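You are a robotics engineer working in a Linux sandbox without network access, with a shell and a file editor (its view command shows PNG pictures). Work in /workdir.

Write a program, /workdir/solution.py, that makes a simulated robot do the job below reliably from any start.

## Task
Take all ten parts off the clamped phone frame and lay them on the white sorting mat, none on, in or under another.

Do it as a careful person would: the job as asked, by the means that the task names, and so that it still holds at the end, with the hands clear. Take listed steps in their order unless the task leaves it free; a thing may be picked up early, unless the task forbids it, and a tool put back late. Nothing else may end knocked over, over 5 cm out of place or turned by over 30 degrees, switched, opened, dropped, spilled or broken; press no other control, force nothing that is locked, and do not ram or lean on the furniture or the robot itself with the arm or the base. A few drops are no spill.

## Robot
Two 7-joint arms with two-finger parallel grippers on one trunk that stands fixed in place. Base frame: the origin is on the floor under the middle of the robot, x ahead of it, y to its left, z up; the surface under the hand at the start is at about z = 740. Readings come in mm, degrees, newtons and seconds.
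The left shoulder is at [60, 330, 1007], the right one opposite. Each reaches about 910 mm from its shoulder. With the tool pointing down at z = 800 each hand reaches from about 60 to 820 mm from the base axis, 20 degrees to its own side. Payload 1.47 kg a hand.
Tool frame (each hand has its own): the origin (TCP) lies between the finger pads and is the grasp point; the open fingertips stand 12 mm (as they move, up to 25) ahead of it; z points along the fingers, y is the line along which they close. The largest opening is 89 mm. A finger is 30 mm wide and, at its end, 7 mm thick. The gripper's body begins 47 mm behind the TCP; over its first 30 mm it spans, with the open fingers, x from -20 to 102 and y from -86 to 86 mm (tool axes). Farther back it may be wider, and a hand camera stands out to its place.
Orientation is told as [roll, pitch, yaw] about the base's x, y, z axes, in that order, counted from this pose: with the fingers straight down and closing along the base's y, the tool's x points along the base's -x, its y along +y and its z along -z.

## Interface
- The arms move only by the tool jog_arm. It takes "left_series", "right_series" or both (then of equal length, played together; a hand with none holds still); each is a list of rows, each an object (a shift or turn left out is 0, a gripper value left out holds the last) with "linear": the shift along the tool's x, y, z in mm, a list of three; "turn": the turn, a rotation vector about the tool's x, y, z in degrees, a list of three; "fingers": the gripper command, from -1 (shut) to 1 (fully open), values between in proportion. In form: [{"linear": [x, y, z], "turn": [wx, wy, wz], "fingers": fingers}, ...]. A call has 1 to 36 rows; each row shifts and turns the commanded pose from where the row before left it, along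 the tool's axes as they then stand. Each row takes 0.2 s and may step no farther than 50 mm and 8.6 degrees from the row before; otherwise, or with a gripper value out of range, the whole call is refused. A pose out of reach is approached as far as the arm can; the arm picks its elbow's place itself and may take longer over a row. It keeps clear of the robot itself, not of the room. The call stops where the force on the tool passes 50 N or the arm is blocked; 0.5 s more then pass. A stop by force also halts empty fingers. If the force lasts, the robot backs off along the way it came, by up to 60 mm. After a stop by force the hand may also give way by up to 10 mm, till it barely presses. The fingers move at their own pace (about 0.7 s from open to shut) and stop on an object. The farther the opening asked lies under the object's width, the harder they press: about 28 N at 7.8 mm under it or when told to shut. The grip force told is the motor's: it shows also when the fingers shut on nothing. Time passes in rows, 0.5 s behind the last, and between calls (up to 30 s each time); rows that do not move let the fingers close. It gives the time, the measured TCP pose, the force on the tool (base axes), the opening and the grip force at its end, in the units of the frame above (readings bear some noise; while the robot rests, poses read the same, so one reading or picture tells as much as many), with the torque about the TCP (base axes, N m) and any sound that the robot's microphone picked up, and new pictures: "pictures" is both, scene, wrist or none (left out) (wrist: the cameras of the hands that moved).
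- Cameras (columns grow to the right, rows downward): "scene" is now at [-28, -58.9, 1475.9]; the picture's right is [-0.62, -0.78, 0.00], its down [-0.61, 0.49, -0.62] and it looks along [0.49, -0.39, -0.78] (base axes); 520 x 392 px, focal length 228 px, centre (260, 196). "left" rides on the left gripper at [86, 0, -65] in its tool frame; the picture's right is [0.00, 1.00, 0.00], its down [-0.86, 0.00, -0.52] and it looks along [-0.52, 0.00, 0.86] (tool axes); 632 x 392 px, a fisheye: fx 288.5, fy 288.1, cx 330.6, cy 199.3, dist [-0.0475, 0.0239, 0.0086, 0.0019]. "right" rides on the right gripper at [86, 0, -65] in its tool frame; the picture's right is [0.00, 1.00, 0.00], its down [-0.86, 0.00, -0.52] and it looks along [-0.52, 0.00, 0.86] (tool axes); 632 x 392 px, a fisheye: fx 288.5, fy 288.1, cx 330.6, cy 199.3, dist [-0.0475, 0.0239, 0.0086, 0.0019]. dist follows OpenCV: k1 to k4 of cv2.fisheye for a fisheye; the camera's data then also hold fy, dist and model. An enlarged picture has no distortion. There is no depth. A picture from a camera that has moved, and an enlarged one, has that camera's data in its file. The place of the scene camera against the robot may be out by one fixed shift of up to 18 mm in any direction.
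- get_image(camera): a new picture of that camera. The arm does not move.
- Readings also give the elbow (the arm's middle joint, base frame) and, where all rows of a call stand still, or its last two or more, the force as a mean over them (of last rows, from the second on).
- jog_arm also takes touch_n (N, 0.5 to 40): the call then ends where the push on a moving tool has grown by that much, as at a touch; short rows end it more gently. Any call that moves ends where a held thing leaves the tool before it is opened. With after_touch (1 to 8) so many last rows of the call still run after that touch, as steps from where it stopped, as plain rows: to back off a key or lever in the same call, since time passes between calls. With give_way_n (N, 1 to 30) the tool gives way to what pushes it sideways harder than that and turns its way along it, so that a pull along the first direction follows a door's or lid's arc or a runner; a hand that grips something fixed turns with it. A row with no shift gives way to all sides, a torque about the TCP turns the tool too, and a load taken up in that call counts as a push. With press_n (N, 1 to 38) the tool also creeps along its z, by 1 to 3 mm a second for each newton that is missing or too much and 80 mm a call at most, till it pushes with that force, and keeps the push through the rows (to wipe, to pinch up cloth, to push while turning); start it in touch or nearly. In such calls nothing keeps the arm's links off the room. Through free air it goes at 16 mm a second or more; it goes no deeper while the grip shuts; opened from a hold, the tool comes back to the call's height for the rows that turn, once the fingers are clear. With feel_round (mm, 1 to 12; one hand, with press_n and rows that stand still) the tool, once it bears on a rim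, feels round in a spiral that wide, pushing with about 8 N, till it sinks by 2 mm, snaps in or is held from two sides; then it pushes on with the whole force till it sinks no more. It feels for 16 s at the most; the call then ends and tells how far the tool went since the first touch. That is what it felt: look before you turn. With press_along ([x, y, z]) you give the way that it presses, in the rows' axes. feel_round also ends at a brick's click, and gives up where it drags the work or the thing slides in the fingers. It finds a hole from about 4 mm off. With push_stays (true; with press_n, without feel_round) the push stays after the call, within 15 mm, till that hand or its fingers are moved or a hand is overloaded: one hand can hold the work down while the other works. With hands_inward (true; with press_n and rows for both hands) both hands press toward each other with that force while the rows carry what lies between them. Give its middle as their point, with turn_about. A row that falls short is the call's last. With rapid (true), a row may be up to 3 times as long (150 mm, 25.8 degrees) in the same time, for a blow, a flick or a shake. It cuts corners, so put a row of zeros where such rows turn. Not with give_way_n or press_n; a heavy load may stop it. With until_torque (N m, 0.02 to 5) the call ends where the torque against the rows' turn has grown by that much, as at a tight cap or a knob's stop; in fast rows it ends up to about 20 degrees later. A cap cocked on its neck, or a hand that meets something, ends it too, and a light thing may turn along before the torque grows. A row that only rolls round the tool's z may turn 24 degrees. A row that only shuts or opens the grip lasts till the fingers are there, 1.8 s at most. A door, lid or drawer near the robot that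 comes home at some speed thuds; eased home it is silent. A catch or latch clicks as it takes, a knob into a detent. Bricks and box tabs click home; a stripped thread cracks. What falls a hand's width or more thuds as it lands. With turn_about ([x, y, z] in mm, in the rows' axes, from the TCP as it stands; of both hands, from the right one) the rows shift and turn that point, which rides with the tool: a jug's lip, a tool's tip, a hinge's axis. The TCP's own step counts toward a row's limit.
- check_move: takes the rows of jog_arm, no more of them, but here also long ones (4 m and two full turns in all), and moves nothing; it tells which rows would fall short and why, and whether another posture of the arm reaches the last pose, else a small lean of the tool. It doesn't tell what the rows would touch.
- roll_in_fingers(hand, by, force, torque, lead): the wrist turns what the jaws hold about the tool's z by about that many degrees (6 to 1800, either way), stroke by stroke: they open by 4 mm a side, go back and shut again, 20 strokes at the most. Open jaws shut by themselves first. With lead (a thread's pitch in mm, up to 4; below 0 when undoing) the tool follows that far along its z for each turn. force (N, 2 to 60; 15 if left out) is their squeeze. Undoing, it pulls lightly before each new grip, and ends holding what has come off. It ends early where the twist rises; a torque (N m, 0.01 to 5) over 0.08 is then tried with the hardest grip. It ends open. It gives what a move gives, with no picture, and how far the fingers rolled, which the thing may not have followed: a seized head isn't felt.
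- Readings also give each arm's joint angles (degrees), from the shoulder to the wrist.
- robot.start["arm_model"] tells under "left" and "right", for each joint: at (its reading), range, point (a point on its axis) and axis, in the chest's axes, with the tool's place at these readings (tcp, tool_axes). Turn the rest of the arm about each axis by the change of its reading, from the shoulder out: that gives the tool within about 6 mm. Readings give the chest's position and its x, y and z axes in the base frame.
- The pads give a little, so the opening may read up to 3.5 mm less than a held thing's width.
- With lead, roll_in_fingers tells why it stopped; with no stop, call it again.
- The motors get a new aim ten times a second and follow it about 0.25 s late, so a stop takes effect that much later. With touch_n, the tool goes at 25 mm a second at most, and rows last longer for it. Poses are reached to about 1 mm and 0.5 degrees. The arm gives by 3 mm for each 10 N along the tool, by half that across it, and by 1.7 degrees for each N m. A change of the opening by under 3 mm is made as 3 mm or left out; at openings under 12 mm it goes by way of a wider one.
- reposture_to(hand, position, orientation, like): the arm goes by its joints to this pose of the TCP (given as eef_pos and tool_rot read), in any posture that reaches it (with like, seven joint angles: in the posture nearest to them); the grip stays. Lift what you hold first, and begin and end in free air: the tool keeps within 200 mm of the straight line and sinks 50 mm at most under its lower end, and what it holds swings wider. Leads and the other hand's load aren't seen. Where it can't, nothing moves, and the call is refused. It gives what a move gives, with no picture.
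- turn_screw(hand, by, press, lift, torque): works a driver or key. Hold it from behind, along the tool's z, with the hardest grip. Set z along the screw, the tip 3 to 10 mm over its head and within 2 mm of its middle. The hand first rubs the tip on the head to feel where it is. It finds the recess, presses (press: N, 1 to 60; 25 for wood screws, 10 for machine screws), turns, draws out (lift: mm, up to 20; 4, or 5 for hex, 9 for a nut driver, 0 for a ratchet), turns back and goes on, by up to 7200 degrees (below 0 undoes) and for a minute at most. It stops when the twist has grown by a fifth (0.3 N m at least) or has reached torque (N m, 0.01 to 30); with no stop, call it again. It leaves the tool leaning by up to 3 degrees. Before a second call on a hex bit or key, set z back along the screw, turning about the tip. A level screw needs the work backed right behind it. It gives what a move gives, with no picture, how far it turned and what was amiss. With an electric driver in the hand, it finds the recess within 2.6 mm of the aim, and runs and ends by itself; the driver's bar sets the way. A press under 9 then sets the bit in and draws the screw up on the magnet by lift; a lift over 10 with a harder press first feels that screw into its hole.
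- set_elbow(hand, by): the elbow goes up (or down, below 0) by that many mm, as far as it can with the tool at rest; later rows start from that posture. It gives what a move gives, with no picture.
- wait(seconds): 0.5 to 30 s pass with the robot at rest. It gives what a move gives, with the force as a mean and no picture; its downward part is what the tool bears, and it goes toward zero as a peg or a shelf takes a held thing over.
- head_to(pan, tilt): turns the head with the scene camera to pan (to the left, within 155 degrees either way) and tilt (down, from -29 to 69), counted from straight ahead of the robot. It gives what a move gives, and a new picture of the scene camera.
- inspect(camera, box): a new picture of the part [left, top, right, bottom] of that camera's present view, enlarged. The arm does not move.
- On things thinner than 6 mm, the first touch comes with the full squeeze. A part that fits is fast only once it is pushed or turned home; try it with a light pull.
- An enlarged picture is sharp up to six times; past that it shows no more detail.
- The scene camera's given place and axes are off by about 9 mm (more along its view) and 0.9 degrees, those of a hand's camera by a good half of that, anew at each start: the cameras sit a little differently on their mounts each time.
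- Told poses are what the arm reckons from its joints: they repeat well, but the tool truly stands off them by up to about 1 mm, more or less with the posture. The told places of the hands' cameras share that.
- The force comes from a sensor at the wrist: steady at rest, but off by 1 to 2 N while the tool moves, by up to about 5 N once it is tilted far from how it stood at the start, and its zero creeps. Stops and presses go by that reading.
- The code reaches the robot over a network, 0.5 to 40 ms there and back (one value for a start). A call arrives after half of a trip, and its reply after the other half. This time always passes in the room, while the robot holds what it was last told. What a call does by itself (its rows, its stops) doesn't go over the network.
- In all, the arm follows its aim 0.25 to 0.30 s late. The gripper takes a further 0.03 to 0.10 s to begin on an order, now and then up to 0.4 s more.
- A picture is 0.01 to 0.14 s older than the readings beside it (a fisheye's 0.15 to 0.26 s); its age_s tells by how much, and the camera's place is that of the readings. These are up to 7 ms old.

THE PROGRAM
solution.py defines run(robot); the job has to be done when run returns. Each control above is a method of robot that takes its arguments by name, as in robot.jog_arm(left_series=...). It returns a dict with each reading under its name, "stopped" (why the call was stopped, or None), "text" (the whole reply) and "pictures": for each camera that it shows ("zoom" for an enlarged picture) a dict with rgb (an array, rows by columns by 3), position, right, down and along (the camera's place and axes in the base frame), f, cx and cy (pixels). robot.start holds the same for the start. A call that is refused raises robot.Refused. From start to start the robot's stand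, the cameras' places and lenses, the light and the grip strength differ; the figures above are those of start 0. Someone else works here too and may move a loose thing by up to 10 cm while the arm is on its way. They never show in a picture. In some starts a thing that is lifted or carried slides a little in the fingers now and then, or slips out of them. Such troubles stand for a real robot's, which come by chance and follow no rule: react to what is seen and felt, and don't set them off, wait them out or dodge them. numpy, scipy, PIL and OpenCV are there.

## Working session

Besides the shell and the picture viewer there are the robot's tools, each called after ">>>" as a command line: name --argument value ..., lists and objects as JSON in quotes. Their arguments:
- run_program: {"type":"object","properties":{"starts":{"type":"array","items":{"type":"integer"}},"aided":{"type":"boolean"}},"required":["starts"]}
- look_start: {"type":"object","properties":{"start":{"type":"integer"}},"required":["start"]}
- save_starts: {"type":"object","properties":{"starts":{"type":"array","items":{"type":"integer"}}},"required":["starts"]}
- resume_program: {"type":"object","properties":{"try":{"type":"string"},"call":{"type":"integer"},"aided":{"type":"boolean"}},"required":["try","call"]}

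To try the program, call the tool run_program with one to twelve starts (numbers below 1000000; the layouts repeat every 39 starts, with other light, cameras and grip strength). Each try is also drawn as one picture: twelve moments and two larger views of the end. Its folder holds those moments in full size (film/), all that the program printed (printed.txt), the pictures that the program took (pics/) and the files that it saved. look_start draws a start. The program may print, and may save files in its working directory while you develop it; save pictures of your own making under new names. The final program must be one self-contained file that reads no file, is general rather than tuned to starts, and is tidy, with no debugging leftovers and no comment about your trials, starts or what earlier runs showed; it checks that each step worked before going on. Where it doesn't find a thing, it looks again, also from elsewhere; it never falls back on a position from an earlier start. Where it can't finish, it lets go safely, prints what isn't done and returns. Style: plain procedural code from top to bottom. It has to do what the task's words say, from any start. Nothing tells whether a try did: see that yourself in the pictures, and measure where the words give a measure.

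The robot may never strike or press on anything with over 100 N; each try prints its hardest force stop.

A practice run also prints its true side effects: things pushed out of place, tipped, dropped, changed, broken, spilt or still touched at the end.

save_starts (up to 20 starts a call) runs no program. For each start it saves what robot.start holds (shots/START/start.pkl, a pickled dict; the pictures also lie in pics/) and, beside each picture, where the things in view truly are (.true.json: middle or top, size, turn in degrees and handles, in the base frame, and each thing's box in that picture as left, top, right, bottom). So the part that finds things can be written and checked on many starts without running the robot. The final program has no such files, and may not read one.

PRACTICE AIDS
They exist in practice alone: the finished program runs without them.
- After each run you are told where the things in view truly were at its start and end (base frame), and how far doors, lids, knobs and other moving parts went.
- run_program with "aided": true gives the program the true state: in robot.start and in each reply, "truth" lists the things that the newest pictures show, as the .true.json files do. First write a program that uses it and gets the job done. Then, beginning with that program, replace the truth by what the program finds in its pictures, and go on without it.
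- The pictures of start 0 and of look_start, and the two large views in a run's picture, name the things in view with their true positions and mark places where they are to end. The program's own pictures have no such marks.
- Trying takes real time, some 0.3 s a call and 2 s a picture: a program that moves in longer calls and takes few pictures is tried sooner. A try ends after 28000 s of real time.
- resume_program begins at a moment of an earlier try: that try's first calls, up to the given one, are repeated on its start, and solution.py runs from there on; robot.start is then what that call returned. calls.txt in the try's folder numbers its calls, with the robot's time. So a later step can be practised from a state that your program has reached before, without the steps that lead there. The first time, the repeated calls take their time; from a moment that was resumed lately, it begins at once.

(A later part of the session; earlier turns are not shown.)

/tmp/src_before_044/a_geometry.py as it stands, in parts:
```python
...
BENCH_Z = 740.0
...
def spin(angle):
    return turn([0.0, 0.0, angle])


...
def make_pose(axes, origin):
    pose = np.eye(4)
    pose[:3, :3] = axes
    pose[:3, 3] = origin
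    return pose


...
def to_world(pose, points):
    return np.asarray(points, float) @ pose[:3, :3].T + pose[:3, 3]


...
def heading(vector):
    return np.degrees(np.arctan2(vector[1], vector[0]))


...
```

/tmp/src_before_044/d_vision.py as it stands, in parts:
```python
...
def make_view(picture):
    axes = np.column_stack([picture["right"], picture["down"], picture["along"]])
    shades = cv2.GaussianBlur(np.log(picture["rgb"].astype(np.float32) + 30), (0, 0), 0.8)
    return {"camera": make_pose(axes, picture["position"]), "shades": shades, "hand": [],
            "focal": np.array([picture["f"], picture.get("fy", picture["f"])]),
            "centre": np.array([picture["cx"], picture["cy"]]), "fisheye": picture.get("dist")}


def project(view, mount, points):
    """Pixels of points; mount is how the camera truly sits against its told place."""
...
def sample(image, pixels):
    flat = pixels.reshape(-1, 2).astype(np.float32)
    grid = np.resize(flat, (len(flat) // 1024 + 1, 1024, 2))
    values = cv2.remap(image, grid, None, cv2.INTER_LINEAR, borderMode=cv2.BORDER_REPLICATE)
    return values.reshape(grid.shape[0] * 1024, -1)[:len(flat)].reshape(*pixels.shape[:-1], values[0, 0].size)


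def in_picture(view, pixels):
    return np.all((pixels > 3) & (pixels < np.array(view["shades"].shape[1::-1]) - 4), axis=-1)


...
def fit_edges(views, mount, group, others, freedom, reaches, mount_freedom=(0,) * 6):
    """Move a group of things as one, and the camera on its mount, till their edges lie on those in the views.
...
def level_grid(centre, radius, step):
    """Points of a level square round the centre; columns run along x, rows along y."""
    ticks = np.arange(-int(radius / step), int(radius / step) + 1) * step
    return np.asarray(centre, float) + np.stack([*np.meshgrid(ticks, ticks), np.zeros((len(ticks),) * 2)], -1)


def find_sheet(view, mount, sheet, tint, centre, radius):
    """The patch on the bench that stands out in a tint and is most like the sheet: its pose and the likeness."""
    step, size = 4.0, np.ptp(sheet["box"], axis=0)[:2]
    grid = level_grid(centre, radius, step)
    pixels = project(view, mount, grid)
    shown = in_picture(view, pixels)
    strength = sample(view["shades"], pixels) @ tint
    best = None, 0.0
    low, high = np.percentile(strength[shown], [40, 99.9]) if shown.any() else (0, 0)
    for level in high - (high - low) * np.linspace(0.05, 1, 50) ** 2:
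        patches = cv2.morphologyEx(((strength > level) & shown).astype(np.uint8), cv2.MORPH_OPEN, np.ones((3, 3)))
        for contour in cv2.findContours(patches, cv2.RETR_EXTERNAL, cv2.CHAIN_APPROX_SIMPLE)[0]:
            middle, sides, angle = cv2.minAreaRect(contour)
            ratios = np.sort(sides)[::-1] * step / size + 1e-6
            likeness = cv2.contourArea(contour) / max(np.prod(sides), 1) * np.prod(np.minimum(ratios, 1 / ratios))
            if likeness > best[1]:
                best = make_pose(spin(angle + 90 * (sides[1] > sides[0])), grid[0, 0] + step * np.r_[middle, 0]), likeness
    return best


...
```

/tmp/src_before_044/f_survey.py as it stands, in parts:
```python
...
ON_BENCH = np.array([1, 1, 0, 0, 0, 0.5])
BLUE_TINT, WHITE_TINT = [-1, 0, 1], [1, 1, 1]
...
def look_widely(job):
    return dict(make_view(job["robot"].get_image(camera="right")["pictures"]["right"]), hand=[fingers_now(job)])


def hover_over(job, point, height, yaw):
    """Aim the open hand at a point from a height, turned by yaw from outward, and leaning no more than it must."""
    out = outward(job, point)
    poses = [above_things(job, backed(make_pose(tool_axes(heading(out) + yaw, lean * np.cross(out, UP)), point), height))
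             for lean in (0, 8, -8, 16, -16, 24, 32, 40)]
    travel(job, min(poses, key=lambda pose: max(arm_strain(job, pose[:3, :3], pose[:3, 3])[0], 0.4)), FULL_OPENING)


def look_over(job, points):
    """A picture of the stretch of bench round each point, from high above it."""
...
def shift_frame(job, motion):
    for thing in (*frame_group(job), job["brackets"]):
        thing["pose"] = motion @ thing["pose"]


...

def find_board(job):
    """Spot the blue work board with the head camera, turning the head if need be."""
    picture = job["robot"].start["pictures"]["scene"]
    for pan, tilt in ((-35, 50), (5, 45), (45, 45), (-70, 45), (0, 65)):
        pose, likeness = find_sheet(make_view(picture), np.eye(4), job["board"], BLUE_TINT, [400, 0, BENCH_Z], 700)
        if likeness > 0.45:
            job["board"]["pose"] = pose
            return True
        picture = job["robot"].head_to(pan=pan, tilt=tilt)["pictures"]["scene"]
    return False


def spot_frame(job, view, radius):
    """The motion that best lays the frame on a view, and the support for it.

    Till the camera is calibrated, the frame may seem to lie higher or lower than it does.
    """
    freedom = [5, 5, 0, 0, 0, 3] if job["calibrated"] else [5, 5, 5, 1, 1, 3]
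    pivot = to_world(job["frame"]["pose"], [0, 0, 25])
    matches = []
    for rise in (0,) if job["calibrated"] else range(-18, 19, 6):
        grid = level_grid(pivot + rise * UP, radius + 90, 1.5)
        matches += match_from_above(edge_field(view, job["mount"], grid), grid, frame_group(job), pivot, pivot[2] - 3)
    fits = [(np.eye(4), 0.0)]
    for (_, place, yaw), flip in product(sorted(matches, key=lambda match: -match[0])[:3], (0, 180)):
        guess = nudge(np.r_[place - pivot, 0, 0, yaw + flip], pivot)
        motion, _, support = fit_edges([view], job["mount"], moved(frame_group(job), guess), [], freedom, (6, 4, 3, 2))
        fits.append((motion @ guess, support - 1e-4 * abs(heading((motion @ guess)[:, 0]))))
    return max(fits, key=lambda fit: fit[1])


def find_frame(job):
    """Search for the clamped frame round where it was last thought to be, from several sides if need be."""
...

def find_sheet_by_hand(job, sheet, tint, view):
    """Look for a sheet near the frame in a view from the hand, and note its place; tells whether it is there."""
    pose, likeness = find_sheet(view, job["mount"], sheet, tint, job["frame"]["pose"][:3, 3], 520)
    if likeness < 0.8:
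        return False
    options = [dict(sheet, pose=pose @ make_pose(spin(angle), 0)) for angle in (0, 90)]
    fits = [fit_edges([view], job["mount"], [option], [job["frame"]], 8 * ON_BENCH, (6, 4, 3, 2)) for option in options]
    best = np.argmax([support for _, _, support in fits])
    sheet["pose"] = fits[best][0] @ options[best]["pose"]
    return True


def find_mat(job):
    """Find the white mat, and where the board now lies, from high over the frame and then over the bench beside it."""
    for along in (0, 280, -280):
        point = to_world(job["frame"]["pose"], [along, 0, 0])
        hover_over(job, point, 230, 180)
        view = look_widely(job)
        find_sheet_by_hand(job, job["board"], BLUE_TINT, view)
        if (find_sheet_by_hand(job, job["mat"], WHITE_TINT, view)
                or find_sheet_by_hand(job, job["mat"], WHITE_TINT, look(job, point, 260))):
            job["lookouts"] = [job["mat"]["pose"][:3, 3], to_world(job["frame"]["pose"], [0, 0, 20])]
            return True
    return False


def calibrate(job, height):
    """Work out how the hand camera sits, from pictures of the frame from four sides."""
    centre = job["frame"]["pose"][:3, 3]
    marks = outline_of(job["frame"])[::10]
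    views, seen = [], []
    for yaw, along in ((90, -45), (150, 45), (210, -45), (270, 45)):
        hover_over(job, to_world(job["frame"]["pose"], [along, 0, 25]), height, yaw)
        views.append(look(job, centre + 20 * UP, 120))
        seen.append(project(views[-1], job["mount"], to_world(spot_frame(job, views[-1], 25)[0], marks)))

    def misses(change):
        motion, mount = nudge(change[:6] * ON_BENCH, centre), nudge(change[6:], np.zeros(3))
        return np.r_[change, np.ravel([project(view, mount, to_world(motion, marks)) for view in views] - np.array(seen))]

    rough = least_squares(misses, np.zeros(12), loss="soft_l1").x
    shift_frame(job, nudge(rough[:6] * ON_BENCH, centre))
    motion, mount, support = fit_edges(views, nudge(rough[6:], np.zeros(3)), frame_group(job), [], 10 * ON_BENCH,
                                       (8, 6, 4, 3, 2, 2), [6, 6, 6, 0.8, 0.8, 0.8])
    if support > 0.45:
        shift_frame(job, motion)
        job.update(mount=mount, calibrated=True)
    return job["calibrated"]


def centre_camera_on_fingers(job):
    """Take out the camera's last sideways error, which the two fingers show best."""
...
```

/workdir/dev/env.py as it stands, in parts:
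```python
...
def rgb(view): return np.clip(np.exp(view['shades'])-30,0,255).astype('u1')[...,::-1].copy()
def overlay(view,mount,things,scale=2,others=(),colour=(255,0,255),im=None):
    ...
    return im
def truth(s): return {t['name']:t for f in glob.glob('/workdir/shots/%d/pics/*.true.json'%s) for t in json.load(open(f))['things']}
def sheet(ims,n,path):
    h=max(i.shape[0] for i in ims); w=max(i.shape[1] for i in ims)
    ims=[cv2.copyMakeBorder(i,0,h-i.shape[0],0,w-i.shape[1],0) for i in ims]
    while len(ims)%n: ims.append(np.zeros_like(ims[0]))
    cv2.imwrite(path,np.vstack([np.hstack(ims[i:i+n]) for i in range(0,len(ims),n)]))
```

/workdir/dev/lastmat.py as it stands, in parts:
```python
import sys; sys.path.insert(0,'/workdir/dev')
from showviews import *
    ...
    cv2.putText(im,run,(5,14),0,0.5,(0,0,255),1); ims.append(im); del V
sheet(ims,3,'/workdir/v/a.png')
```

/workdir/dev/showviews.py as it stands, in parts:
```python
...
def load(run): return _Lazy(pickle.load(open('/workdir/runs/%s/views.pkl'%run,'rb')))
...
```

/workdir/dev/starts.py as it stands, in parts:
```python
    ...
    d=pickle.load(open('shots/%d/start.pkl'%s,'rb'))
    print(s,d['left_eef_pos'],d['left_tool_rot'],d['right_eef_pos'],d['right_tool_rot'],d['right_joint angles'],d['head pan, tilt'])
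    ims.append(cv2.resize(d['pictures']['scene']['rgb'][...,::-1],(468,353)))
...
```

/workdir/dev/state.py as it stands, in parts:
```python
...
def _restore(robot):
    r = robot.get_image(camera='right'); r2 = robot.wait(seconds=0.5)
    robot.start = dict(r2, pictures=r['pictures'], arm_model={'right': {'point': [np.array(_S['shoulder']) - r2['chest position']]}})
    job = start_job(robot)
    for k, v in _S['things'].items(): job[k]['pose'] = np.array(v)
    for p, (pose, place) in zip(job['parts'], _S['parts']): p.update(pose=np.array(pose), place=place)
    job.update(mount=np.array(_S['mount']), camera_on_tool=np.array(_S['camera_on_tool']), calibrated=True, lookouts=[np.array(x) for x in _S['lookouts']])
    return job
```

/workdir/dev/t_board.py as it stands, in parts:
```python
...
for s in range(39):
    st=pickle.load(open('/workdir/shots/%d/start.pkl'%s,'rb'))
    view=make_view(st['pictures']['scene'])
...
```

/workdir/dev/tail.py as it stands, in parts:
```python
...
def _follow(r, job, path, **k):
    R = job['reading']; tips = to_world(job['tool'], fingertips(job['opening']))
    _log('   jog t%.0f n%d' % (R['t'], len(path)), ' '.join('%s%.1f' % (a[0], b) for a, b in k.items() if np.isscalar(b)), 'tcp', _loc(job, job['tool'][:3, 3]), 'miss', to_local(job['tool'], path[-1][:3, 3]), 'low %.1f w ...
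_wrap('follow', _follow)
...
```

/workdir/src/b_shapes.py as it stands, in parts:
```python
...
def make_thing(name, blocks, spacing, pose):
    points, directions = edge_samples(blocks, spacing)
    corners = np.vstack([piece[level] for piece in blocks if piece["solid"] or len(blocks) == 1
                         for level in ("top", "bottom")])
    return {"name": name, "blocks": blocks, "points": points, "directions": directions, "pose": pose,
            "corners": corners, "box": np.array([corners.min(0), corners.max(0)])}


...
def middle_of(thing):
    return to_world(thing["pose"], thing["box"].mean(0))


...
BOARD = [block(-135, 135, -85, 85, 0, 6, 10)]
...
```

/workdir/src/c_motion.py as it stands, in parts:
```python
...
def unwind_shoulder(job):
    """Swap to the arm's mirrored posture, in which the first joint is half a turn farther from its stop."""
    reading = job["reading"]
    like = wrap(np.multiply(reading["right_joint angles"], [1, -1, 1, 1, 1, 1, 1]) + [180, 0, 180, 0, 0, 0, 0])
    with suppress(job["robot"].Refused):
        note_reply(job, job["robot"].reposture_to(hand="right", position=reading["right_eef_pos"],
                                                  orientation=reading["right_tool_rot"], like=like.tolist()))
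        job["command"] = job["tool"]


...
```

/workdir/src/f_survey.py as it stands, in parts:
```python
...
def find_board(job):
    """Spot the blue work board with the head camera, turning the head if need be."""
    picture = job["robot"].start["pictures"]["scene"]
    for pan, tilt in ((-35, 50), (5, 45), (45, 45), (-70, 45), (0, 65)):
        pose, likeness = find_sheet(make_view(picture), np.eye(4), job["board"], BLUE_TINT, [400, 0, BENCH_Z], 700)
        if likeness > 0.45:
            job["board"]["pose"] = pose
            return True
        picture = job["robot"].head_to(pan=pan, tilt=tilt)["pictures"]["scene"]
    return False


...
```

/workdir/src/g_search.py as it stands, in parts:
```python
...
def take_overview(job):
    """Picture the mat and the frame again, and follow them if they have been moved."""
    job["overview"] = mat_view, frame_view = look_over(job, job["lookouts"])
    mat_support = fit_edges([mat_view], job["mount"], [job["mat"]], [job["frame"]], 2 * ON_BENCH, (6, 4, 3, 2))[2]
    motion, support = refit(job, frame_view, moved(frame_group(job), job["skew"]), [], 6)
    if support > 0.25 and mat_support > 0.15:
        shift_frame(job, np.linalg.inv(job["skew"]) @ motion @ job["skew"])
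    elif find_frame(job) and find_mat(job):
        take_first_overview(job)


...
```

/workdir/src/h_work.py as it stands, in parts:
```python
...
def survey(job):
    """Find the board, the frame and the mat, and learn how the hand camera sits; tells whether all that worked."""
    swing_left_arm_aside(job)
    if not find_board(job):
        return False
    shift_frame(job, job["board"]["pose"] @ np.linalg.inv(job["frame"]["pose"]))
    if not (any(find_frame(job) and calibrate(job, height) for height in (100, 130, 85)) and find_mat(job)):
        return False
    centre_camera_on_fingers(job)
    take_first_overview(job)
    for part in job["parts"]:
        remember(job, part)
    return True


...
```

```bash
cd /workdir && cat > dev/t_post.py <<'E'
import sys; sys.path.insert(0,'/workdir/dev')
from env import *
import os
S=sorted(int(x) for x in os.listdir('/workdir/shots'))
ims=[]
for s in S:
    st=pickle.load(open('/workdir/shots/%d/start.pkl'%s,'rb'))
    view=make_view(st['pictures']['scene'])
    pose,l=find_sheet(view,np.eye(4),make_thing('b',BOARD,5,np.eye(4)),BLUE_TINT,[400,0,BENCH_Z],700)
    T=truth(s).get('blue work board',{}).get('centre',[0,0])
    e=np.linalg.norm(pose[:2,3]-T[:2])
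    if l<0.9 or e>30 or s in (30,0,225): print(s,s%39,'l%.2f e%d'%(l,e),np.round(st['right_joint angles']).astype(int),np.round(st['right_eef_pos']).astype(int),np.round(st['right_elbow']).astype(int),st['head pan, tilt'] if 'head pan, tilt' in st else '')
    if l<0.9: ims.append(cv2.putText(rgb(view),str(s),(5,25),0,0.9,(0,0,255),2))
sheet(ims[:12],4,'/workdir/v/a.png')
E
python dev/t_post.py
```

```text
0 0 l0.96 e30 [-53 -54  19 148  16  85 137] [ 274 -424 1015] [ -53 -153 1218] [-38.5, 51.6]
2 2 l0.95 e32 [  66  -16  -37  120  -10   73 -147] [ 435 -157 1028] [  72 -381 1300] [-3.9, 44.5]
3 3 l0.96 e32 [  67  -19  -39  126  -13   69 -146] [ 429 -174  998] [  68 -394 1298] [-2.4, 46.8]
4 4 l0.96 e31 [  45   -8  -16  117   -2   72 -150] [ 445 -125 1022] [  75 -335 1304] [16.4, 51.2]
6 6 l0.92 e48 [ -36   37   66   87  -34   78 -148] [ 627 -218  973] [ 244 -406 1228] [-9.3, 37.6]
12 12 l0.60 e27 [  65  -15  -35  113   -9   80 -147] [ 437 -154 1071] [  72 -375 1301] [-8.3, 44.0]
17 17 l0.94 e32 [  57  -22  -19  119   -7   81 -140] [ 372 -123 1075] [  40 -391 1298] [2.7, 46.9]
23 23 l0.90 e40 [ 116  -47  -83  103  -46   86 -140] [ 555 -265  996] [ 198 -496 1212] [-3.3, 48.3]
25 25 l0.93 e30 [-55 -42  20 142  14  78 137] [ 312 -465 1017] [ -14 -191 1259] [-34.4, 49.5]
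26 26 l0.97 e32 [  58  -10  -29  122   -5   67 -149] [ 442 -138  992] [  78 -350 1303] [-0.2, 46.3]
27 27 l0.90 e37 [  66  -17  -36  116  -10   78 -147] [ 434 -160 1057] [  69 -383 1300] [-1.3, 45.8]
28 28 l0.98 e30 [-78 -23  51 121  18  75 145] [ 446 -460 1023] [  82 -238 1289] [-32.6, 48.5]
30 30 l0.98 e8 [-66 -18  32 114  10  81 143] [ 415 -521 1074] [  67 -275 1299] [-34.5, 49.2]
34 34 l0.89 e30 [  -3   13   34  103   -8   67 -147] [529 -88 973] [ 169 -307 1283] [9.0, 46.8]
38 38 l0.97 e35 [  26   -1    6  117    0   64 -148] [455 -87 976] [  98 -306 1301] [1.8, 47.3]
69 30 l0.48 e624 [-73 -25  42 117  17  83 144] [ 425 -463 1074] [  67 -234 1289] [-54.3, 50.6]
202 7 l0.95 e31 [  35   -7   -6  120   -1   66 -151] [ 446 -121  991] [  78 -324 1304] [-19.4, 46.5]
205 10 l0.95 e36 [-68 -18  33 118  10  78 142] [ 412 -525 1053] [  67 -273 1299] [-36.5, 51.7]
212 17 l0.94 e38 [  66  -16  -37  120  -10   73 -147] [ 435 -159 1028] [  72 -382 1300] [4.4, 47.5]
220 25 l0.95 e36 [-73 -20  48 126  16  68 147] [ 442 -463  989] [  77 -253 1294] [-27.2, 51.9]
222 27 l0.98 e30 [  65  -12  -36  120   -7   70 -147] [ 442 -138 1010] [  80 -359 1303] [2.2, 46.2]
225 30 l0.98 e15 [-72 -20  48 127  16  67 148] [ 443 -463  985] [  77 -255 1295] [-46.5, 50.3]
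226 31 l0.94 e32 [  65  -13  -34  113   -7   78 -147] [ 442 -140 1056] [  77 -363 1302] [10.3, 42.9]
229 34 l0.94 e35 [  13    3   15  113   -1   64 -151] [ 488 -101  972] [ 121 -302 1297] [20.2, 36.4]
230 35 l0.94 e45 [  96  -31  -70  121  -30   73 -141] [ 479 -225  986] [ 124 -459 1267] [-19.4, 42.1]
234 0 l0.98 e31 [-53 -44  22 146  15  77 140] [ 311 -443 1000] [ -28 -183 1250] [-44.3, 52.5]
```

```bash
cd /workdir && python - <<'E'
p='src/d_vision.py'; s=open(p).read()
s=s.replace("""    for level in high - (high - low) * np.linspace(0.05, 1, 50) ** 2:
""","""    levels = high - (high - low) * np.linspace(0.05, 1, 50) ** 2
    for level in levels[levels > low + 0.25]:
""")
open(p,'w').write(s)
p='src/f_survey.py'; s=open(p).read()
old=s[s.index("def find_board"):s.index("def spot_frame")]
new='''def views_of_bench(job):
    """Wide views of the bench: the head camera's first, then the right hand's from several places."""
    yield make_view(job["robot"].start["pictures"]["scene"])
    for bearing in (15, 40, -15, 25, 0):
        hover_over(job, job["shoulder"] * [1, 1, 0] + spin(bearing) @ [680, 0, BENCH_Z], 260, 180)
        yield look_widely(job)


def find_board(job, view):
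    """Spot the blue work board in a wide view and suppose the frame on its middle; tells whether it shows."""
    pose, likeness = find_sheet(view, job["mount"], job["board"], BLUE_TINT, [550, -100, BENCH_Z], 600)
    if likeness < 0.25:
        return False
    job["board"]["pose"] = pose
    shift_frame(job, pose @ np.linalg.inv(job["frame"]["pose"]))
    return True


'''
s=s.replace(old,new); open(p,'w').write(s)
p='src/h_work.py'; s=open(p).read()
old=s[s.index("    if not find_board(job):"):s.index("    centre_camera_on_fingers(job)\n")]
new='''    if not any(find_board(job, view) and find_frame(job) and calibrate(job, height) and find_mat(job)
               for height, view in zip((100, 130, 85) * 2, views_of_bench(job))):
        return False
'''
s=s.replace(old,new); open(p,'w').write(s)
E
cat > dev/t_post.py <<'E'
import sys; sys.path.insert(0,'/workdir/dev')
from env import *
import os
S=sorted(int(x) for x in os.listdir('/workdir/shots'))
for s in S:
    st=pickle.load(open('/workdir/shots/%d/start.pkl'%s,'rb'))
    view=make_view(st['pictures']['scene'])
    pose,l=find_sheet(view,np.eye(4),make_thing('b',BOARD,5,np.eye(4)),BLUE_TINT,[550,-100,BENCH_Z],600)
    T=truth(s).get('blue work board',{}).get('centre',[0,0])
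    e=np.linalg.norm(pose[:2,3]-T[:2]) if l else -1
    if l<0.9 or e>50: print(s,s%39,'l%.2f e%d'%(l,e))
out=[]
for r in sorted(glob.glob('/workdir/runs/0[345]*_*')):
    try: V=pickle.load(open(r+'/views.pkl','rb'))
    except Exception: continue
    for v in V[:12]:
        if v['view'].get('fisheye') is not None:
            j=v['job']; view=dict(v['view'],shades=np.log(cv2.imdecode(v['rgb'],1).astype('f4')+30))
            a=find_sheet(view,j['mount'],j['mat'],WHITE_TINT,j['frame']['pose'][:3,3],520)[1]
            b=find_sheet(view,j['mount'],j['board'],BLUE_TINT,j['frame']['pose'][:3,3],520)[1]
            old=[l.split()[-1] for l in open(r+'/log.txt') if 'sheet mat' in l][:1]
            out.append('%s:%.2f(%s)/%.2f'%(r.split('start')[1],a,old[0] if old else '',b)); break
print(' '.join(out))
E
python dev/t_post.py
```

```text
12 12 l0.43 e20
23 23 l0.89 e39
37 37 l0.89 e10
69 30 l0.34 e18
43:0.96(0.96)/0.98 44:0.97(0.97)/0.98 46:0.95(0.95)/0.98 48:0.98(0.98)/0.98 50:0.84(0.84)/0.98 51:0.91(0.91)/0.98 52:0.96(0.96)/0.98 53:0.96(0.96)/0.98 54:0.98(0.98)/0.97 55:0.98(0.98)/0.98 56:0.98(0.98)/0.98 57:0.98(0.98)/0.97 58:0.98(0.98)/0.98 60:0.87(0.87)/0.97 61:0.96(0.96)/0.98 62:0.94(0.94)/0.97 54:0.96(0.97)/0.97 60:0.87(0.87)/0.98 54:0.97(0.97)/0.97 60:0.87(0.87)/0.99 20:0.98(0.98)/0.97 41:0.94(0.94)/0.98 60:0.87(0.87)/0.98 61:0.96(0.96)/0.98 63:0.98(0.98)/0.98 9:0.96(0.96)/0.97 0:0.97(0.97)/0.97 5:0.99(0.99)/0.96 43:0.96(0.96)/0.98 45:0.98(0.98)/0.97 47:0.97(0.97)/0.98 8:0.95(0.95)/0.97 43:0.96(0.96)/0.98 49:0.97(0.97)/0.97 52:0.96(0.96)/0.97 56:0.98(0.98)/0.97 50:0.85(0.85)/0.98 52:0.96(0.96)/0.98 53:0.95(0.95)/0.98 56:0.97(0.97)/0.98 54:0.98(0.98)/0.97 57:0.98(0.98)/0.97 20:0.97(0.97)/0.97 41:0.93(0.93)/0.98 60:0.87(0.87)/0.99 61:0.96(0.96)/0.98 64:0.99(0.99)/0.98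 65:0.98(0.98)/0.98 66:0.97(0.97)/0.98 9:0.96(0.96)/0.99 41:0.95(0.95)/0.98 61:0.96(0.96)/0.98 67:0.98(0.98)/0.98 68:0.97(0.97)/0.98 70:0.96(0.96)/0.98 71:0.96(0.96)/0.98 72:0.97(0.97)/0.97 73:0.97(0.97)/0.98 74:0.97(0.97)/0.98 75:0.97(0.97)/0.97 76:0.98(0.98)/0.98
```

```bash
cd /workdir && cat > dev/t_mat2.py <<'E'
import sys; sys.path.insert(0,'/workdir/dev')
from env import *
ims=[]
for r in sys.argv[1:]:
    V=pickle.load(open('/workdir/runs/%s/views.pkl'%r,'rb'))
    k=[i for i,v in enumerate(V) if v['view'].get('fisheye') is not None][0]
    j=V[k+2]['job']
    for v in (V[k],V[k+2]):
        view=dict(v['view'],shades=np.log(cv2.imdecode(v['rgb'],1).astype('f4')+30))
        ims.append(overlay(view,j['mount'],[j['mat']],scale=700/view['shades'].shape[1]))
sheet(ims,2,'/workdir/v/a.png')
E
python dev/t_mat2.py 035_start50 035_start51; grep "mat" runs/035_start50/log.txt | grep -v STATE| head -5 | cut -c1-150
```

```text
  164    sheet mat [ 814.38 -246.08  740.  ] 0.84
  164    fit mat 1 d [-0.91  0.86  0.  ] [ 0.    0.   -0.02] mount [ 7.01 -1.05  7.9 ] [-0.7  -0.01  0.17] s0.33
  164    fit mat 1 d [-1.41  1.31  0.  ] [0.   0.   2.62] mount [ 7.01 -1.05  7.9 ] [-0.7  -0.01  0.17] s0.12
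  207    fit mat 1 d [ 0.39 -0.31  0.  ] [0.   0.   0.16] mount [ 6.46 -1.05  7.9 ] [-0.7  -0.01  0.17] s0.29
  240    fit mat 1 d [ 0.34 -0.24  0.  ] [0.   0.   0.17] mount [ 6.46 -1.05  7.9 ] [-0.7  -0.01  0.17] s0.29
```

View /workdir/v/a.png

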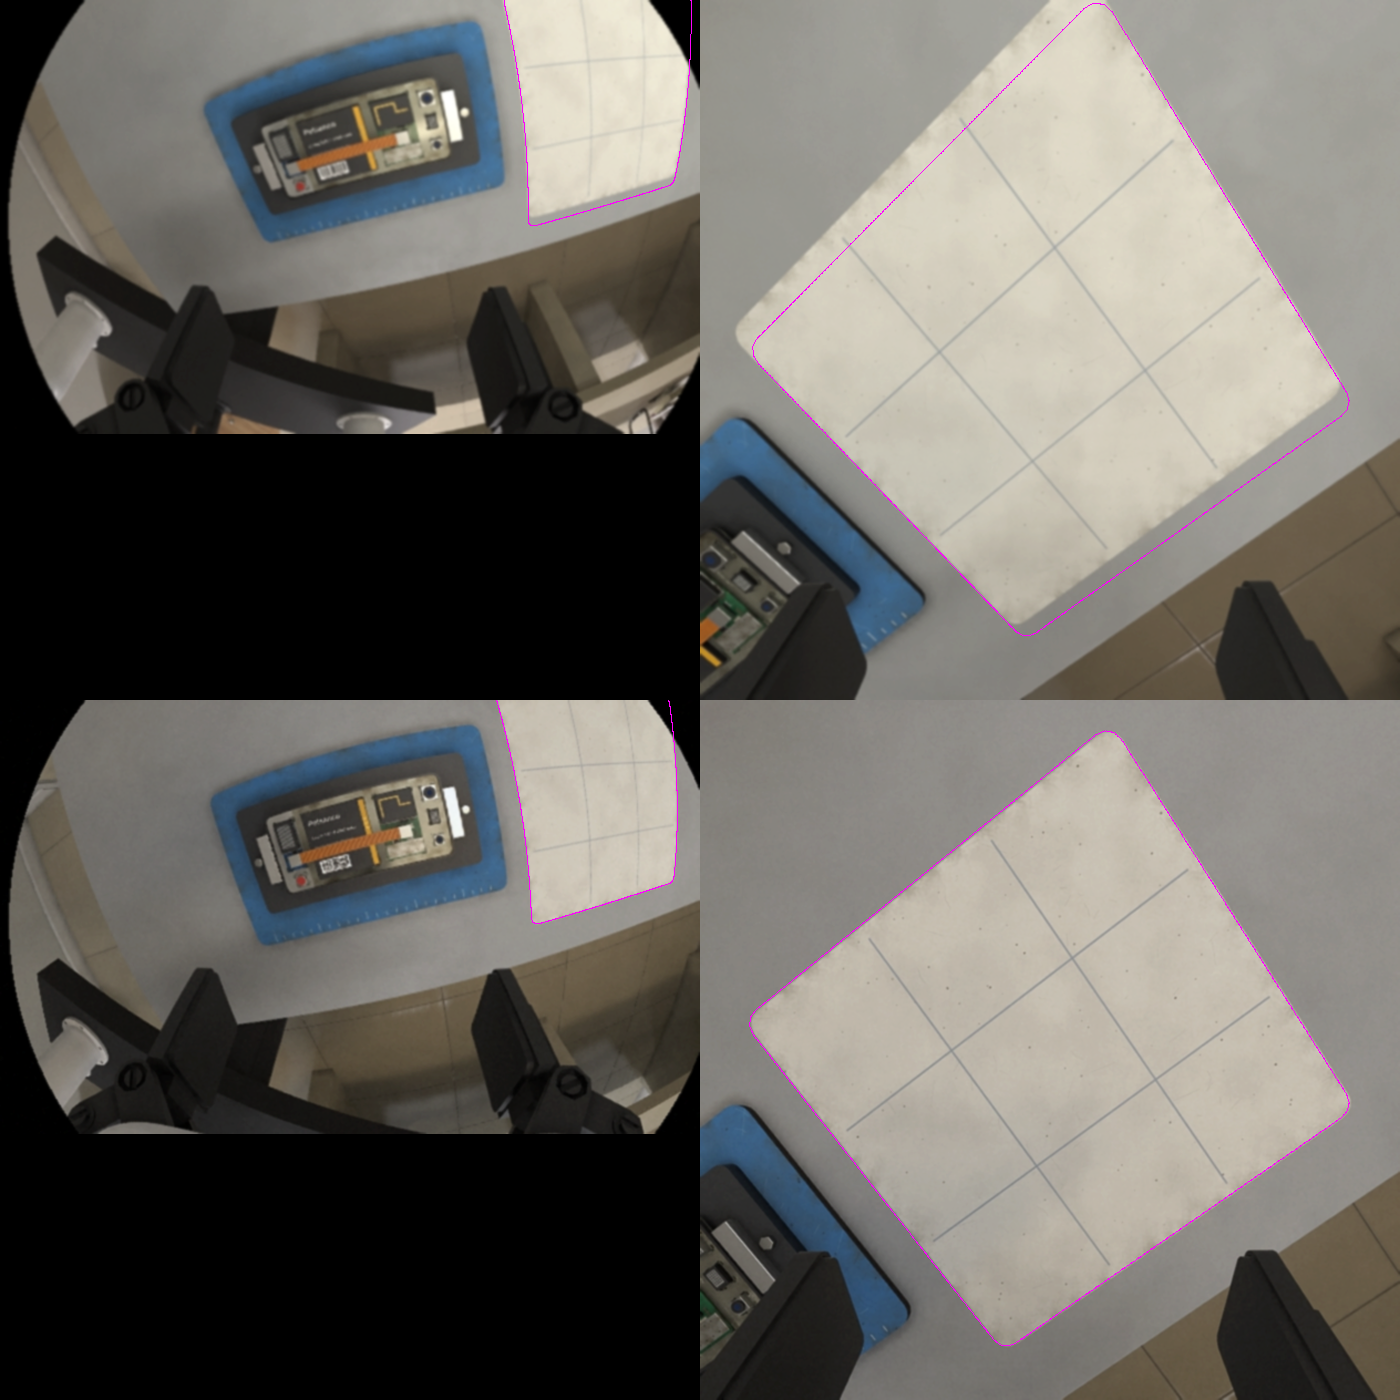

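```bash
cd /workdir && cat > dev/t_mat3.py <<'E'
import sys; sys.path.insert(0,'/workdir/dev')
from env import *
ims=[]
for r in sys.argv[1:]:
    V=pickle.load(open('/workdir/runs/%s/views.pkl'%r,'rb'))
    v=V[-2]; j=v['job']
    view=dict(v['view'],shades=np.log(cv2.imdecode(v['rgb'],1).astype('f4')+30))
    ims.append(cv2.putText(overlay(view,j['mount'],[j['mat']],scale=380/view['shades'].shape[1]),r[4:],(5,20),0,0.6,(0,0,255),2))
sheet(ims,4,'/workdir/v/a.png')
E
python dev/t_mat3.py 049_start20 049_start64 053_start67 049_start60 035_start52 035_start53 053_start68 053_start70
```

```text
(no output)
```

View /workdir/v/a.png

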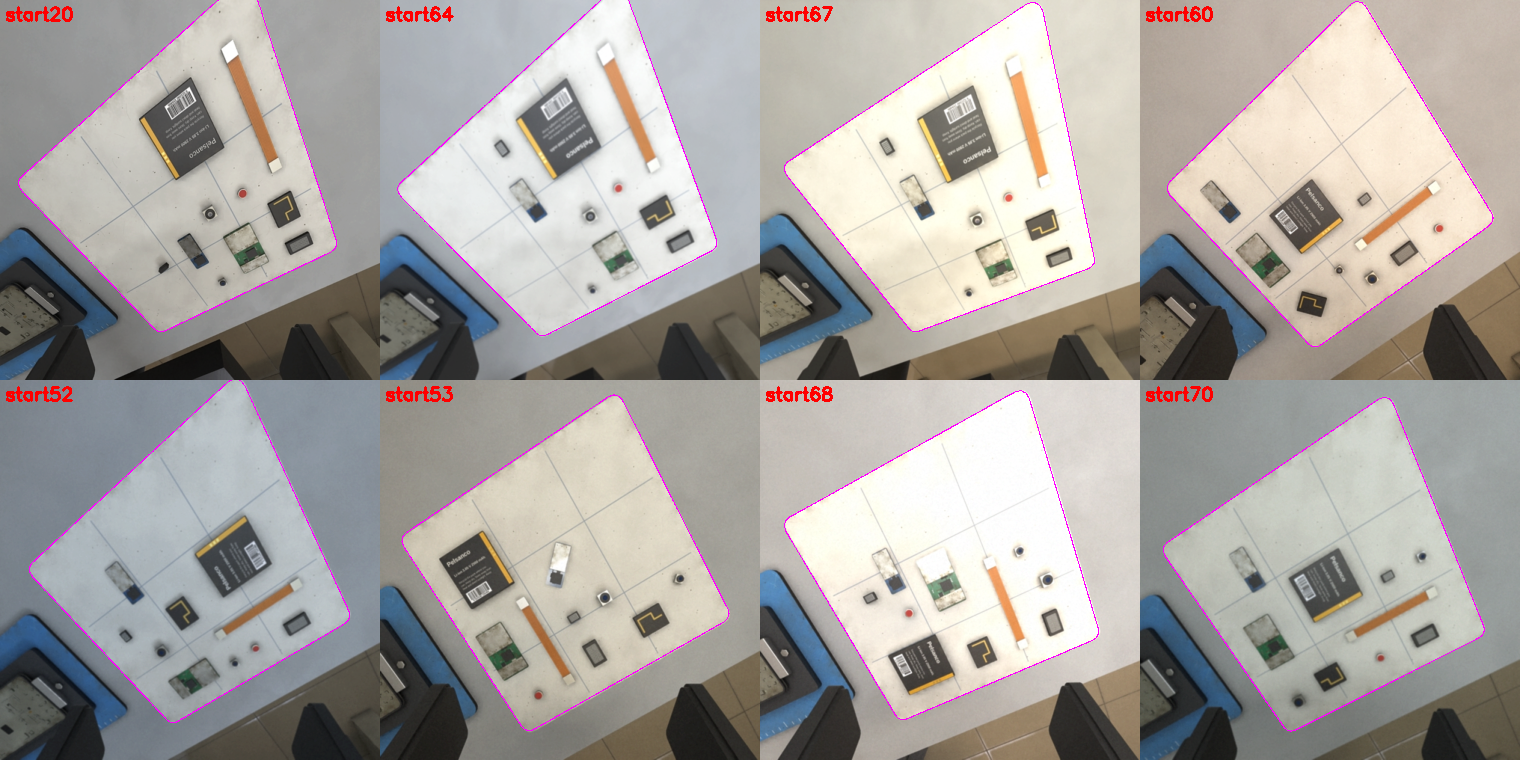

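```bash
cd /workdir && for r in runs/035_* runs/04[5-9]_* runs/053_*; do grep "fit mat 1" $r/log.txt | tail -n +3 | awk -v r=${r##*start} '{s=substr($NF,2); if(min==""||s<min)min=s; if(s>max)max=s} END{printf "%s:%s-%s ", r,min,max}'; done
```

```text
50:0.29-0.31 51:0.71-0.74 52:0.54-0.60 53:0.60-0.67 54:0.58-0.66 55:0.37-0.45 56:0.58-0.62 57:0.65-0.71 58:0.67-0.74 60:0.67-0.70 61:0.68-0.72 62:0.67-0.73 43:0.53-0.66 45:0.45-0.56 47:0.62-0.67 8:0.70-0.74 43:0.47-0.63 49:0.57-0.69 52:0.50-0.60 56:0.53-0.65 50:0.53-0.60 52:0.55-0.61 53:0.65-0.70 56:0.54-0.64 54:0.04-0.66 57:0.04-0.72 20:0.72-0.74 41:0.56-0.63 60:0.68-0.72 61:0.69-0.71 64:0.48-0.57 65:0.63-0.70 66:0.54-0.61 9:0.64-0.69 41:0.59-0.63 61:0.68-0.70 67:0.50-0.63 68:0.52-0.66 69:- 70:0.49-0.58 71:0.57-0.63 72:0.61-0.66 73:0.61-0.70 74:0.58-0.64 75:0.58-0.66 76:0.48-0.57 
```

```bash
cd /workdir && python - <<'E'
p='src/f_survey.py'; s=open(p).read()
s=s.replace("    if likeness < 0.8:\n","    if likeness < 0.7:\n")
old=s[s.index("def find_mat"):s.index("def calibrate")]
new='''def find_mat(job):
    """Seek the white mat, and where the board now lies, from over the frame or beside it; then see the mat from above."""
    mat = job["mat"]
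    for along in (0, 280, -280):
        hover_over(job, to_world(job["frame"]["pose"], [along, 0, 0]), 230, 180)
        view = look_widely(job)
        find_sheet_by_hand(job, job["board"], BLUE_TINT, view)
        if (find_sheet_by_hand(job, mat, WHITE_TINT, view)
                and find_sheet_by_hand(job, mat, WHITE_TINT, look_over(job, [middle_of(mat)])[0])):
            job["lookouts"] = [middle_of(mat), to_world(job["frame"]["pose"], [0, 0, 20])]
            return True
    return False


'''
s=s.replace(old,new); open(p,'w').write(s)
p='src/g_search.py'; s=open(p).read()
s=s.replace('''    mat_support = fit_edges([mat_view], job["mount"], [job["mat"]], [job["frame"]], 2 * ON_BENCH, (6, 4, 3, 2))[2]
''','''    mat_seen = find_sheet_by_hand(job, job["mat"], WHITE_TINT, mat_view)
''')
s=s.replace('''    if support > 0.25 and mat_support > 0.15:
''','''    if support > 0.25 and mat_seen and np.linalg.norm(middle_of(job["mat"]) - job["lookouts"][0]) < 10:
''')
open(p,'w').write(s)
E
cat > dev/t_mat4.py <<'E'
import sys; sys.path.insert(0,'/workdir/dev')
from env import *
from multiprocessing import Pool
def one(r):
    V=pickle.load(open(r+'/views.pkl','rb')); s=int(r.split('start')[1])%39
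    T=[t for k in (s,s+195,s+234,s+156) for n,t in truth(k).items() if 'mat' in n][0]
    es=[];ls=[];ys=[]
    for v in V:
        j=v['job']
        if 'lookouts' not in j or v['view'].get('fisheye') is not None: continue
        cam=v['view']['camera']
        if j['tool'][2,3]<880 or np.linalg.norm(np.cross(j['lookouts'][0]-j['tool'][:3,3],j['tool'][:3,2]))>8: continue
        view=dict(v['view'],shades=np.log(cv2.imdecode(v['rgb'],1).astype('f4')+30))
        ls.append(find_sheet(view,j['mount'],j['mat'],WHITE_TINT,j['frame']['pose'][:3,3],520)[1])
        find_sheet_by_hand(j,j['mat'],WHITE_TINT,view)
        es.append(np.linalg.norm(j['mat']['pose'][:2,3]-T['top'][:2])); ys.append(abs((heading(j['mat']['pose'][:,0])-T['yaw']+90)%180-90))
    return '%s n%d l%.2f e%.1f y%.1f'%(r.split('start')[1],len(es),min(ls),max(es),max(ys)) if es else ''
R=sorted(glob.glob('/workdir/runs/035_*')+glob.glob('/workdir/runs/04[567]_*')+glob.glob('/workdir/runs/053_*'))
print(' | '.join(Pool(3).map(one,R)))
E
time python dev/t_mat4.py; nproc
```

```text
50 n11 l0.90 e1.8 y0.1 | 51 n11 l0.94 e0.3 y0.1 | 52 n11 l0.97 e1.0 y0.1 | 53 n11 l0.90 e3.6 y0.3 | 54 n11 l0.79 e6.8 y90.0 | 55 n11 l0.87 e1.9 y0.1 | 56 n11 l0.85 e2.4 y0.1 | 57 n11 l0.79 e0.7 y0.0 | 58 n11 l0.86 e1.3 y0.1 | 60 n12 l0.74 e2.0 y0.1 | 61 n12 l0.82 e1.0 y0.0 | 62 n11 l0.91 e1.7 y0.1 | 43 n30 l0.78 e2.6 y0.1 | 45 n22 l0.82 e1.5 y0.2 | 47 n16 l0.85 e0.7 y0.1 | 8 n18 l0.55 e1.4 y0.1 | 43 n19 l0.88 e2.2 y0.1 | 49 n19 l0.87 e1.2 y0.0 | 52 n21 l0.95 e1.5 y0.3 | 56 n26 l0.70 e2.2 y0.1 | 50 n20 l0.95 e2.0 y0.1 | 52 n18 l0.91 e1.3 y0.1 | 53 n18 l0.91 e2.8 y0.1 | 56 n19 l0.88 e2.7 y0.2 | 41 n11 l0.96 e1.5 y0.1 | 61 n11 l0.88 e1.6 y0.1 | 67 n11 l0.85 e0.7 y0.0 | 68 n11 l0.83 e1.1 y0.1 |  | 70 n11 l0.86 e2.1 y0.0 | 71 n11 l0.81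 e2.0 y0.1 | 72 n12 l0.74 e1.3 y0.0 | 73 n11 l0.82 e1.5 y0.2 | 74 n13 l0.84 e2.4 y0.0 | 75 n11 l0.62 e1.6 y0.2 | 76 n12 l0.81 e1.8 y0.1
2
real	0m9.490s
user	0m17.468s
sys	0m0.974s
```

```bash
cd /workdir && cp src/d_vision.py /tmp/d_vision.bak && sed -i 's/likeness = cv2.contourArea(contour) \//likeness = cv2.contourArea(cv2.convexHull(contour)) \//' src/d_vision.py && python dev/t_mat4.py && python dev/t_post.py | cut -c1-700
```

```text
50 n11 l0.97 e1.8 y0.1 | 51 n11 l0.96 e0.3 y0.1 | 52 n11 l0.98 e1.0 y0.1 | 53 n11 l0.96 e3.6 y0.3 | 54 n11 l0.94 e0.4 y0.1 | 55 n11 l0.91 e1.9 y0.1 | 56 n11 l0.93 e2.4 y0.1 | 57 n11 l0.90 e0.7 y0.0 | 58 n11 l0.96 e1.3 y0.1 | 60 n12 l0.87 e2.0 y0.1 | 61 n12 l0.94 e1.0 y0.0 | 62 n11 l0.96 e1.7 y0.1 | 43 n30 l0.94 e2.6 y0.1 | 45 n22 l0.92 e1.5 y0.2 | 47 n16 l0.96 e0.7 y0.1 | 8 n18 l0.73 e1.1 y0.0 | 43 n19 l0.94 e2.2 y0.1 | 49 n19 l0.96 e1.2 y0.0 | 52 n21 l0.98 e1.5 y0.3 | 56 n26 l0.88 e2.2 y0.1 | 50 n20 l0.97 e2.0 y0.1 | 52 n18 l0.98 e1.3 y0.1 | 53 n18 l0.96 e2.8 y0.1 | 56 n19 l0.97 e2.7 y0.2 | 41 n11 l0.97 e1.5 y0.1 | 61 n11 l0.96 e1.6 y0.1 | 67 n11 l0.96 e0.7 y0.0 | 68 n11 l0.92 e1.1 y0.1 |  | 70 n11 l0.89 e2.1 y0.0 | 71 n11 l0.87 e2.0 y0.1 | 72 n12 l0.94 e1.3 y0.0 | 73 n11 l0.92 e1.5 y0.2 | 74 n13 l0.93 e2.4 y0.0 | 75 n11 l0.82 e1.6 y0.1 | 76 n12 l0.92 e1.8 y0.1
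69 30 l0.85 e18
43:0.97(0.96)/0.99 44:0.99(0.97)/0.98 46:0.96(0.95)/0.99 48:0.99(0.98)/0.99 50:0.85(0.84)/0.99 51:0.92(0.91)/0.99 52:0.96(0.96)/0.99 53:0.96(0.96)/0.99 54:0.99(0.98)/0.98 55:0.99(0.98)/0.99 56:0.99(0.98)/0.99 57:0.99(0.98)/0.98 58:0.99(0.98)/0.99 60:0.88(0.87)/0.99 61:0.97(0.96)/0.99 62:0.95(0.94)/0.99 54:0.97(0.97)/0.97 60:0.88(0.87)/0.99 54:0.98(0.97)/0.98 60:0.88(0.87)/0.99 20:0.99(0.98)/0.98 41:0.95(0.94)/0.99 60:0.88(0.87)/0.99 61:0.97(0.96)/0.99 63:0.98(0.98)/0.99 9:0.98(0.96)/0.99 0:0.99(0.97)/0.98 5:0.99(0.99)/0.98 43:0.97(0.96)/0.99 45:0.99(0.98)/0.99 47:0.98(0.97)/0.98 8:0.98(0.95)/0.98 43:0.97(0.96)/0.99 49:0.99(0.97)/0.98 52:0.96(0.96)/0.99 56:0.99(0.98)/0.99 50:0.86(0.85)/0.99 5
```

```bash
cd /workdir && sed -i 's/^BLUE_TINT, WHITE_TINT = .*/BLUE_TINT, WHITE_TINT = [-1, 0, 1], [3, 3, 3]/' src/f_survey.py && python dev/t_mat4.py
```

```text
50 n11 l0.97 e1.8 y0.1 | 51 n11 l0.97 e0.3 y0.1 | 52 n11 l0.98 e1.0 y0.1 | 53 n11 l0.96 e3.6 y0.3 | 54 n11 l0.94 e0.4 y0.1 | 55 n11 l0.91 e1.9 y0.1 | 56 n11 l0.93 e2.4 y0.1 | 57 n11 l0.90 e0.7 y0.0 | 58 n11 l0.96 e1.3 y0.1 | 60 n12 l0.87 e2.0 y0.1 | 61 n12 l0.94 e1.0 y0.0 | 62 n11 l0.96 e1.7 y0.1 | 43 n30 l0.95 e2.6 y0.1 | 45 n22 l0.92 e1.5 y0.2 | 47 n16 l0.96 e0.7 y0.1 | 8 n18 l0.73 e1.1 y0.0 | 43 n19 l0.96 e2.2 y0.1 | 49 n19 l0.96 e1.2 y0.0 | 52 n21 l0.98 e1.5 y0.3 | 56 n26 l0.88 e2.2 y0.1 | 50 n20 l0.97 e2.0 y0.1 | 52 n18 l0.98 e1.3 y0.1 | 53 n18 l0.96 e2.8 y0.1 | 56 n19 l0.97 e2.7 y0.2 | 41 n11 l0.98 e1.5 y0.1 | 61 n11 l0.96 e1.6 y0.1 | 67 n11 l0.96 e0.7 y0.0 | 68 n11 l0.92 e1.1 y0.1 |  | 70 n11 l0.89 e2.1 y0.0 | 71 n11 l0.87 e2.0 y0.1 | 72 n12 l0.94 e1.3 y0.0 | 73 n11 l0.92 e1.5 y0.2 | 74 n13 l0.93 e2.4 y0.0 | 75 n11 l0.82 e1.6 y0.1 | 76 n12 l0.92 e1.8 y0.1
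```

```bash
cd /workdir && sed -i 's/^BLUE_TINT, WHITE_TINT = .*/BLUE_TINT, WHITE_TINT = [-1, 0, 1], [1, 1, 1]/' src/f_survey.py && cat > /tmp/t.py <<'E'
import sys; sys.path.insert(0,'/workdir/dev')
from env import *
ims=[]
for r in ('045_start8','053_start75'):
    V=pickle.load(open('/workdir/runs/%s/views.pkl'%r,'rb')); L=[]
    for v in V:
        j=v['job']
        if 'lookouts' not in j or v['view'].get('fisheye') is not None: continue
        if j['tool'][2,3]<880 or np.linalg.norm(np.cross(j['lookouts'][0]-j['tool'][:3,3],j['tool'][:3,2]))>8: continue
        view=dict(v['view'],shades=np.log(cv2.imdecode(v['rgb'],1).astype('f4')+30))
        L.append((find_sheet(view,j['mount'],j['mat'],WHITE_TINT,j['frame']['pose'][:3,3],520)[1],view,j))
    print([round(l[0],2) for l in L])
    l,view,j=min(L,key=lambda x:x[0])
    grid=level_grid(j['frame']['pose'][:3,3],520,4.); px=project(view,j['mount'],grid); sh=in_picture(view,px); st=sample(view['shades'],px)@WHITE_TINT
    print(np.percentile(st[sh],[10,25,40,50,60,70,80,90,99.9]))
    ims.append(cv2.resize(rgb(view),(420,420)))
sheet(ims,2,'/workdir/v/a.png')
E
python /tmp/t.py
```

```text
[np.float64(0.89), np.float64(0.89), np.float64(0.91), np.float64(0.9), np.float64(0.86), np.float64(0.91), np.float64(0.87), np.float64(0.89), np.float64(0.8), np.float64(0.81), np.float64(0.81), np.float64(0.87), np.float64(0.88), np.float64(0.73), np.float64(0.81), np.float64(0.88), np.float64(0.9), np.float64(0.9)]
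[12.36 13.53 14.23 14.93 15.38 15.58 15.76 16.09 16.4 ]
[np.float64(0.92), np.float64(0.92), np.float64(0.82), np.float64(0.82), np.float64(0.91), np.float64(0.88), np.float64(0.91), np.float64(0.82), np.float64(0.91), np.float64(0.91), np.float64(0.92)]
[12.84 14.01 14.69 15.32 15.79 16.   16.18 16.48 16.75]
```

```bash
cd /workdir && python - <<'E'
p='src/f_survey.py'; s=open(p).read()
old=s[s.index("def find_sheet_by_hand"):s.index("def find_mat")]
new='''def find_sheet_by_hand(job, sheet, tint, view):
    """Look for a sheet near the frame in a view from the hand, and note its place; tells whether it is there."""
    pose, likeness = find_sheet(view, job["mount"], sheet, tint, job["frame"]["pose"][:3, 3], 520)
    if likeness < 0.65:
        return False
    fits = []
    for guess in (pose, pose @ make_pose(spin(90), 0), sheet["pose"]):
        motion, _, support = fit_edges([view], job["mount"], [dict(sheet, pose=guess)], [job["frame"]], 8 * ON_BENCH,
                                       (12, 6, 4, 3, 2))
        fits.append((motion @ guess, support * (np.linalg.norm((guess - pose)[:3, 3]) < 50)))
    sheet["pose"] = max(fits, key=lambda fit: fit[1])[0]
    return True


'''
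s=s.replace(old,new).replace("if likeness < 0.25:","if likeness < 0.45:"); open(p,'w').write(s)
E
python dev/t_mat4.py; cat > /tmp/t.py <<'E'
import sys; sys.path.insert(0,'/workdir/dev')
from env import *
out=[]
for r in sorted(glob.glob('/workdir/runs/035_*')+glob.glob('/workdir/runs/053_*')+glob.glob('/workdir/runs/049_*')):
    V=pickle.load(open(r+'/views.pkl','rb')); s=int(r.split('start')[1])%39
    T={n:t for k in (s,s+195,s+234,s+156) for n,t in truth(k).items()}
    for v in V[:12]:
        if v['view'].get('fisheye') is not None:
            j=v['job']; view=dict(v['view'],shades=np.log(cv2.imdecode(v['rgb'],1).astype('f4')+30))
            a=find_sheet_by_hand(j,j['mat'],WHITE_TINT,view); b=find_sheet_by_hand(j,j['board'],BLUE_TINT,view)
            out.append('%s:%.0f/%.0f'%(r.split('start')[1],np.linalg.norm(j['mat']['pose'][:2,3]-T['white sorting mat']['top'][:2]),np.linalg.norm(j['board']['pose'][:2,3]-T['blue work board']['centre'][:2]))); break
print(' '.join(out))
E
python /tmp/t.py
```

```text
50 n11 l0.97 e1.8 y0.1 | 51 n11 l0.96 e0.3 y0.1 | 52 n11 l0.98 e1.0 y0.1 | 53 n11 l0.96 e3.6 y0.3 | 54 n11 l0.94 e0.4 y0.1 | 55 n11 l0.91 e1.9 y0.1 | 56 n11 l0.93 e2.4 y0.1 | 57 n11 l0.90 e0.7 y0.0 | 58 n11 l0.96 e1.3 y0.1 | 60 n12 l0.87 e2.0 y0.1 | 61 n12 l0.94 e1.0 y0.0 | 62 n11 l0.96 e1.7 y0.1 | 43 n30 l0.94 e2.6 y0.1 | 45 n22 l0.92 e1.5 y0.2 | 47 n16 l0.96 e0.7 y0.1 | 8 n18 l0.73 e1.1 y0.0 | 43 n19 l0.94 e2.2 y0.1 | 49 n19 l0.96 e1.2 y0.0 | 52 n21 l0.98 e1.5 y0.3 | 56 n26 l0.88 e2.2 y0.1 | 50 n20 l0.97 e2.0 y0.1 | 52 n18 l0.98 e1.3 y0.1 | 53 n18 l0.96 e2.8 y0.1 | 56 n19 l0.97 e2.7 y0.2 | 41 n11 l0.97 e1.5 y0.1 | 61 n11 l0.96 e1.6 y0.1 | 67 n11 l0.96 e0.7 y0.0 | 68 n11 l0.92 e1.1 y0.1 |  | 70 n11 l0.89 e2.1 y0.0 | 71 n11 l0.87 e2.0 y0.1 | 72 n12 l0.94 e1.3 y0.0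 | 73 n11 l0.92 e1.5 y0.2 | 74 n13 l0.93 e2.4 y0.0 | 75 n11 l0.82 e1.6 y0.1 | 76 n12 l0.92 e1.8 y0.1
50:2/1 51:1/1 52:2/2 53:4/2 54:2/1 55:2/1 56:3/3 57:1/1 58:2/2 60:2/2 61:1/1 62:2/2 20:1/1 41:1/1 60:2/1 61:1/1 64:1/0 65:1/1 66:2/2 9:2/2 41:1/1 61:2/2 67:0/1 68:2/2 70:3/2 71:2/2 72:1/1 73:2/2 74:2/2 75:2/1 76:3/2
```

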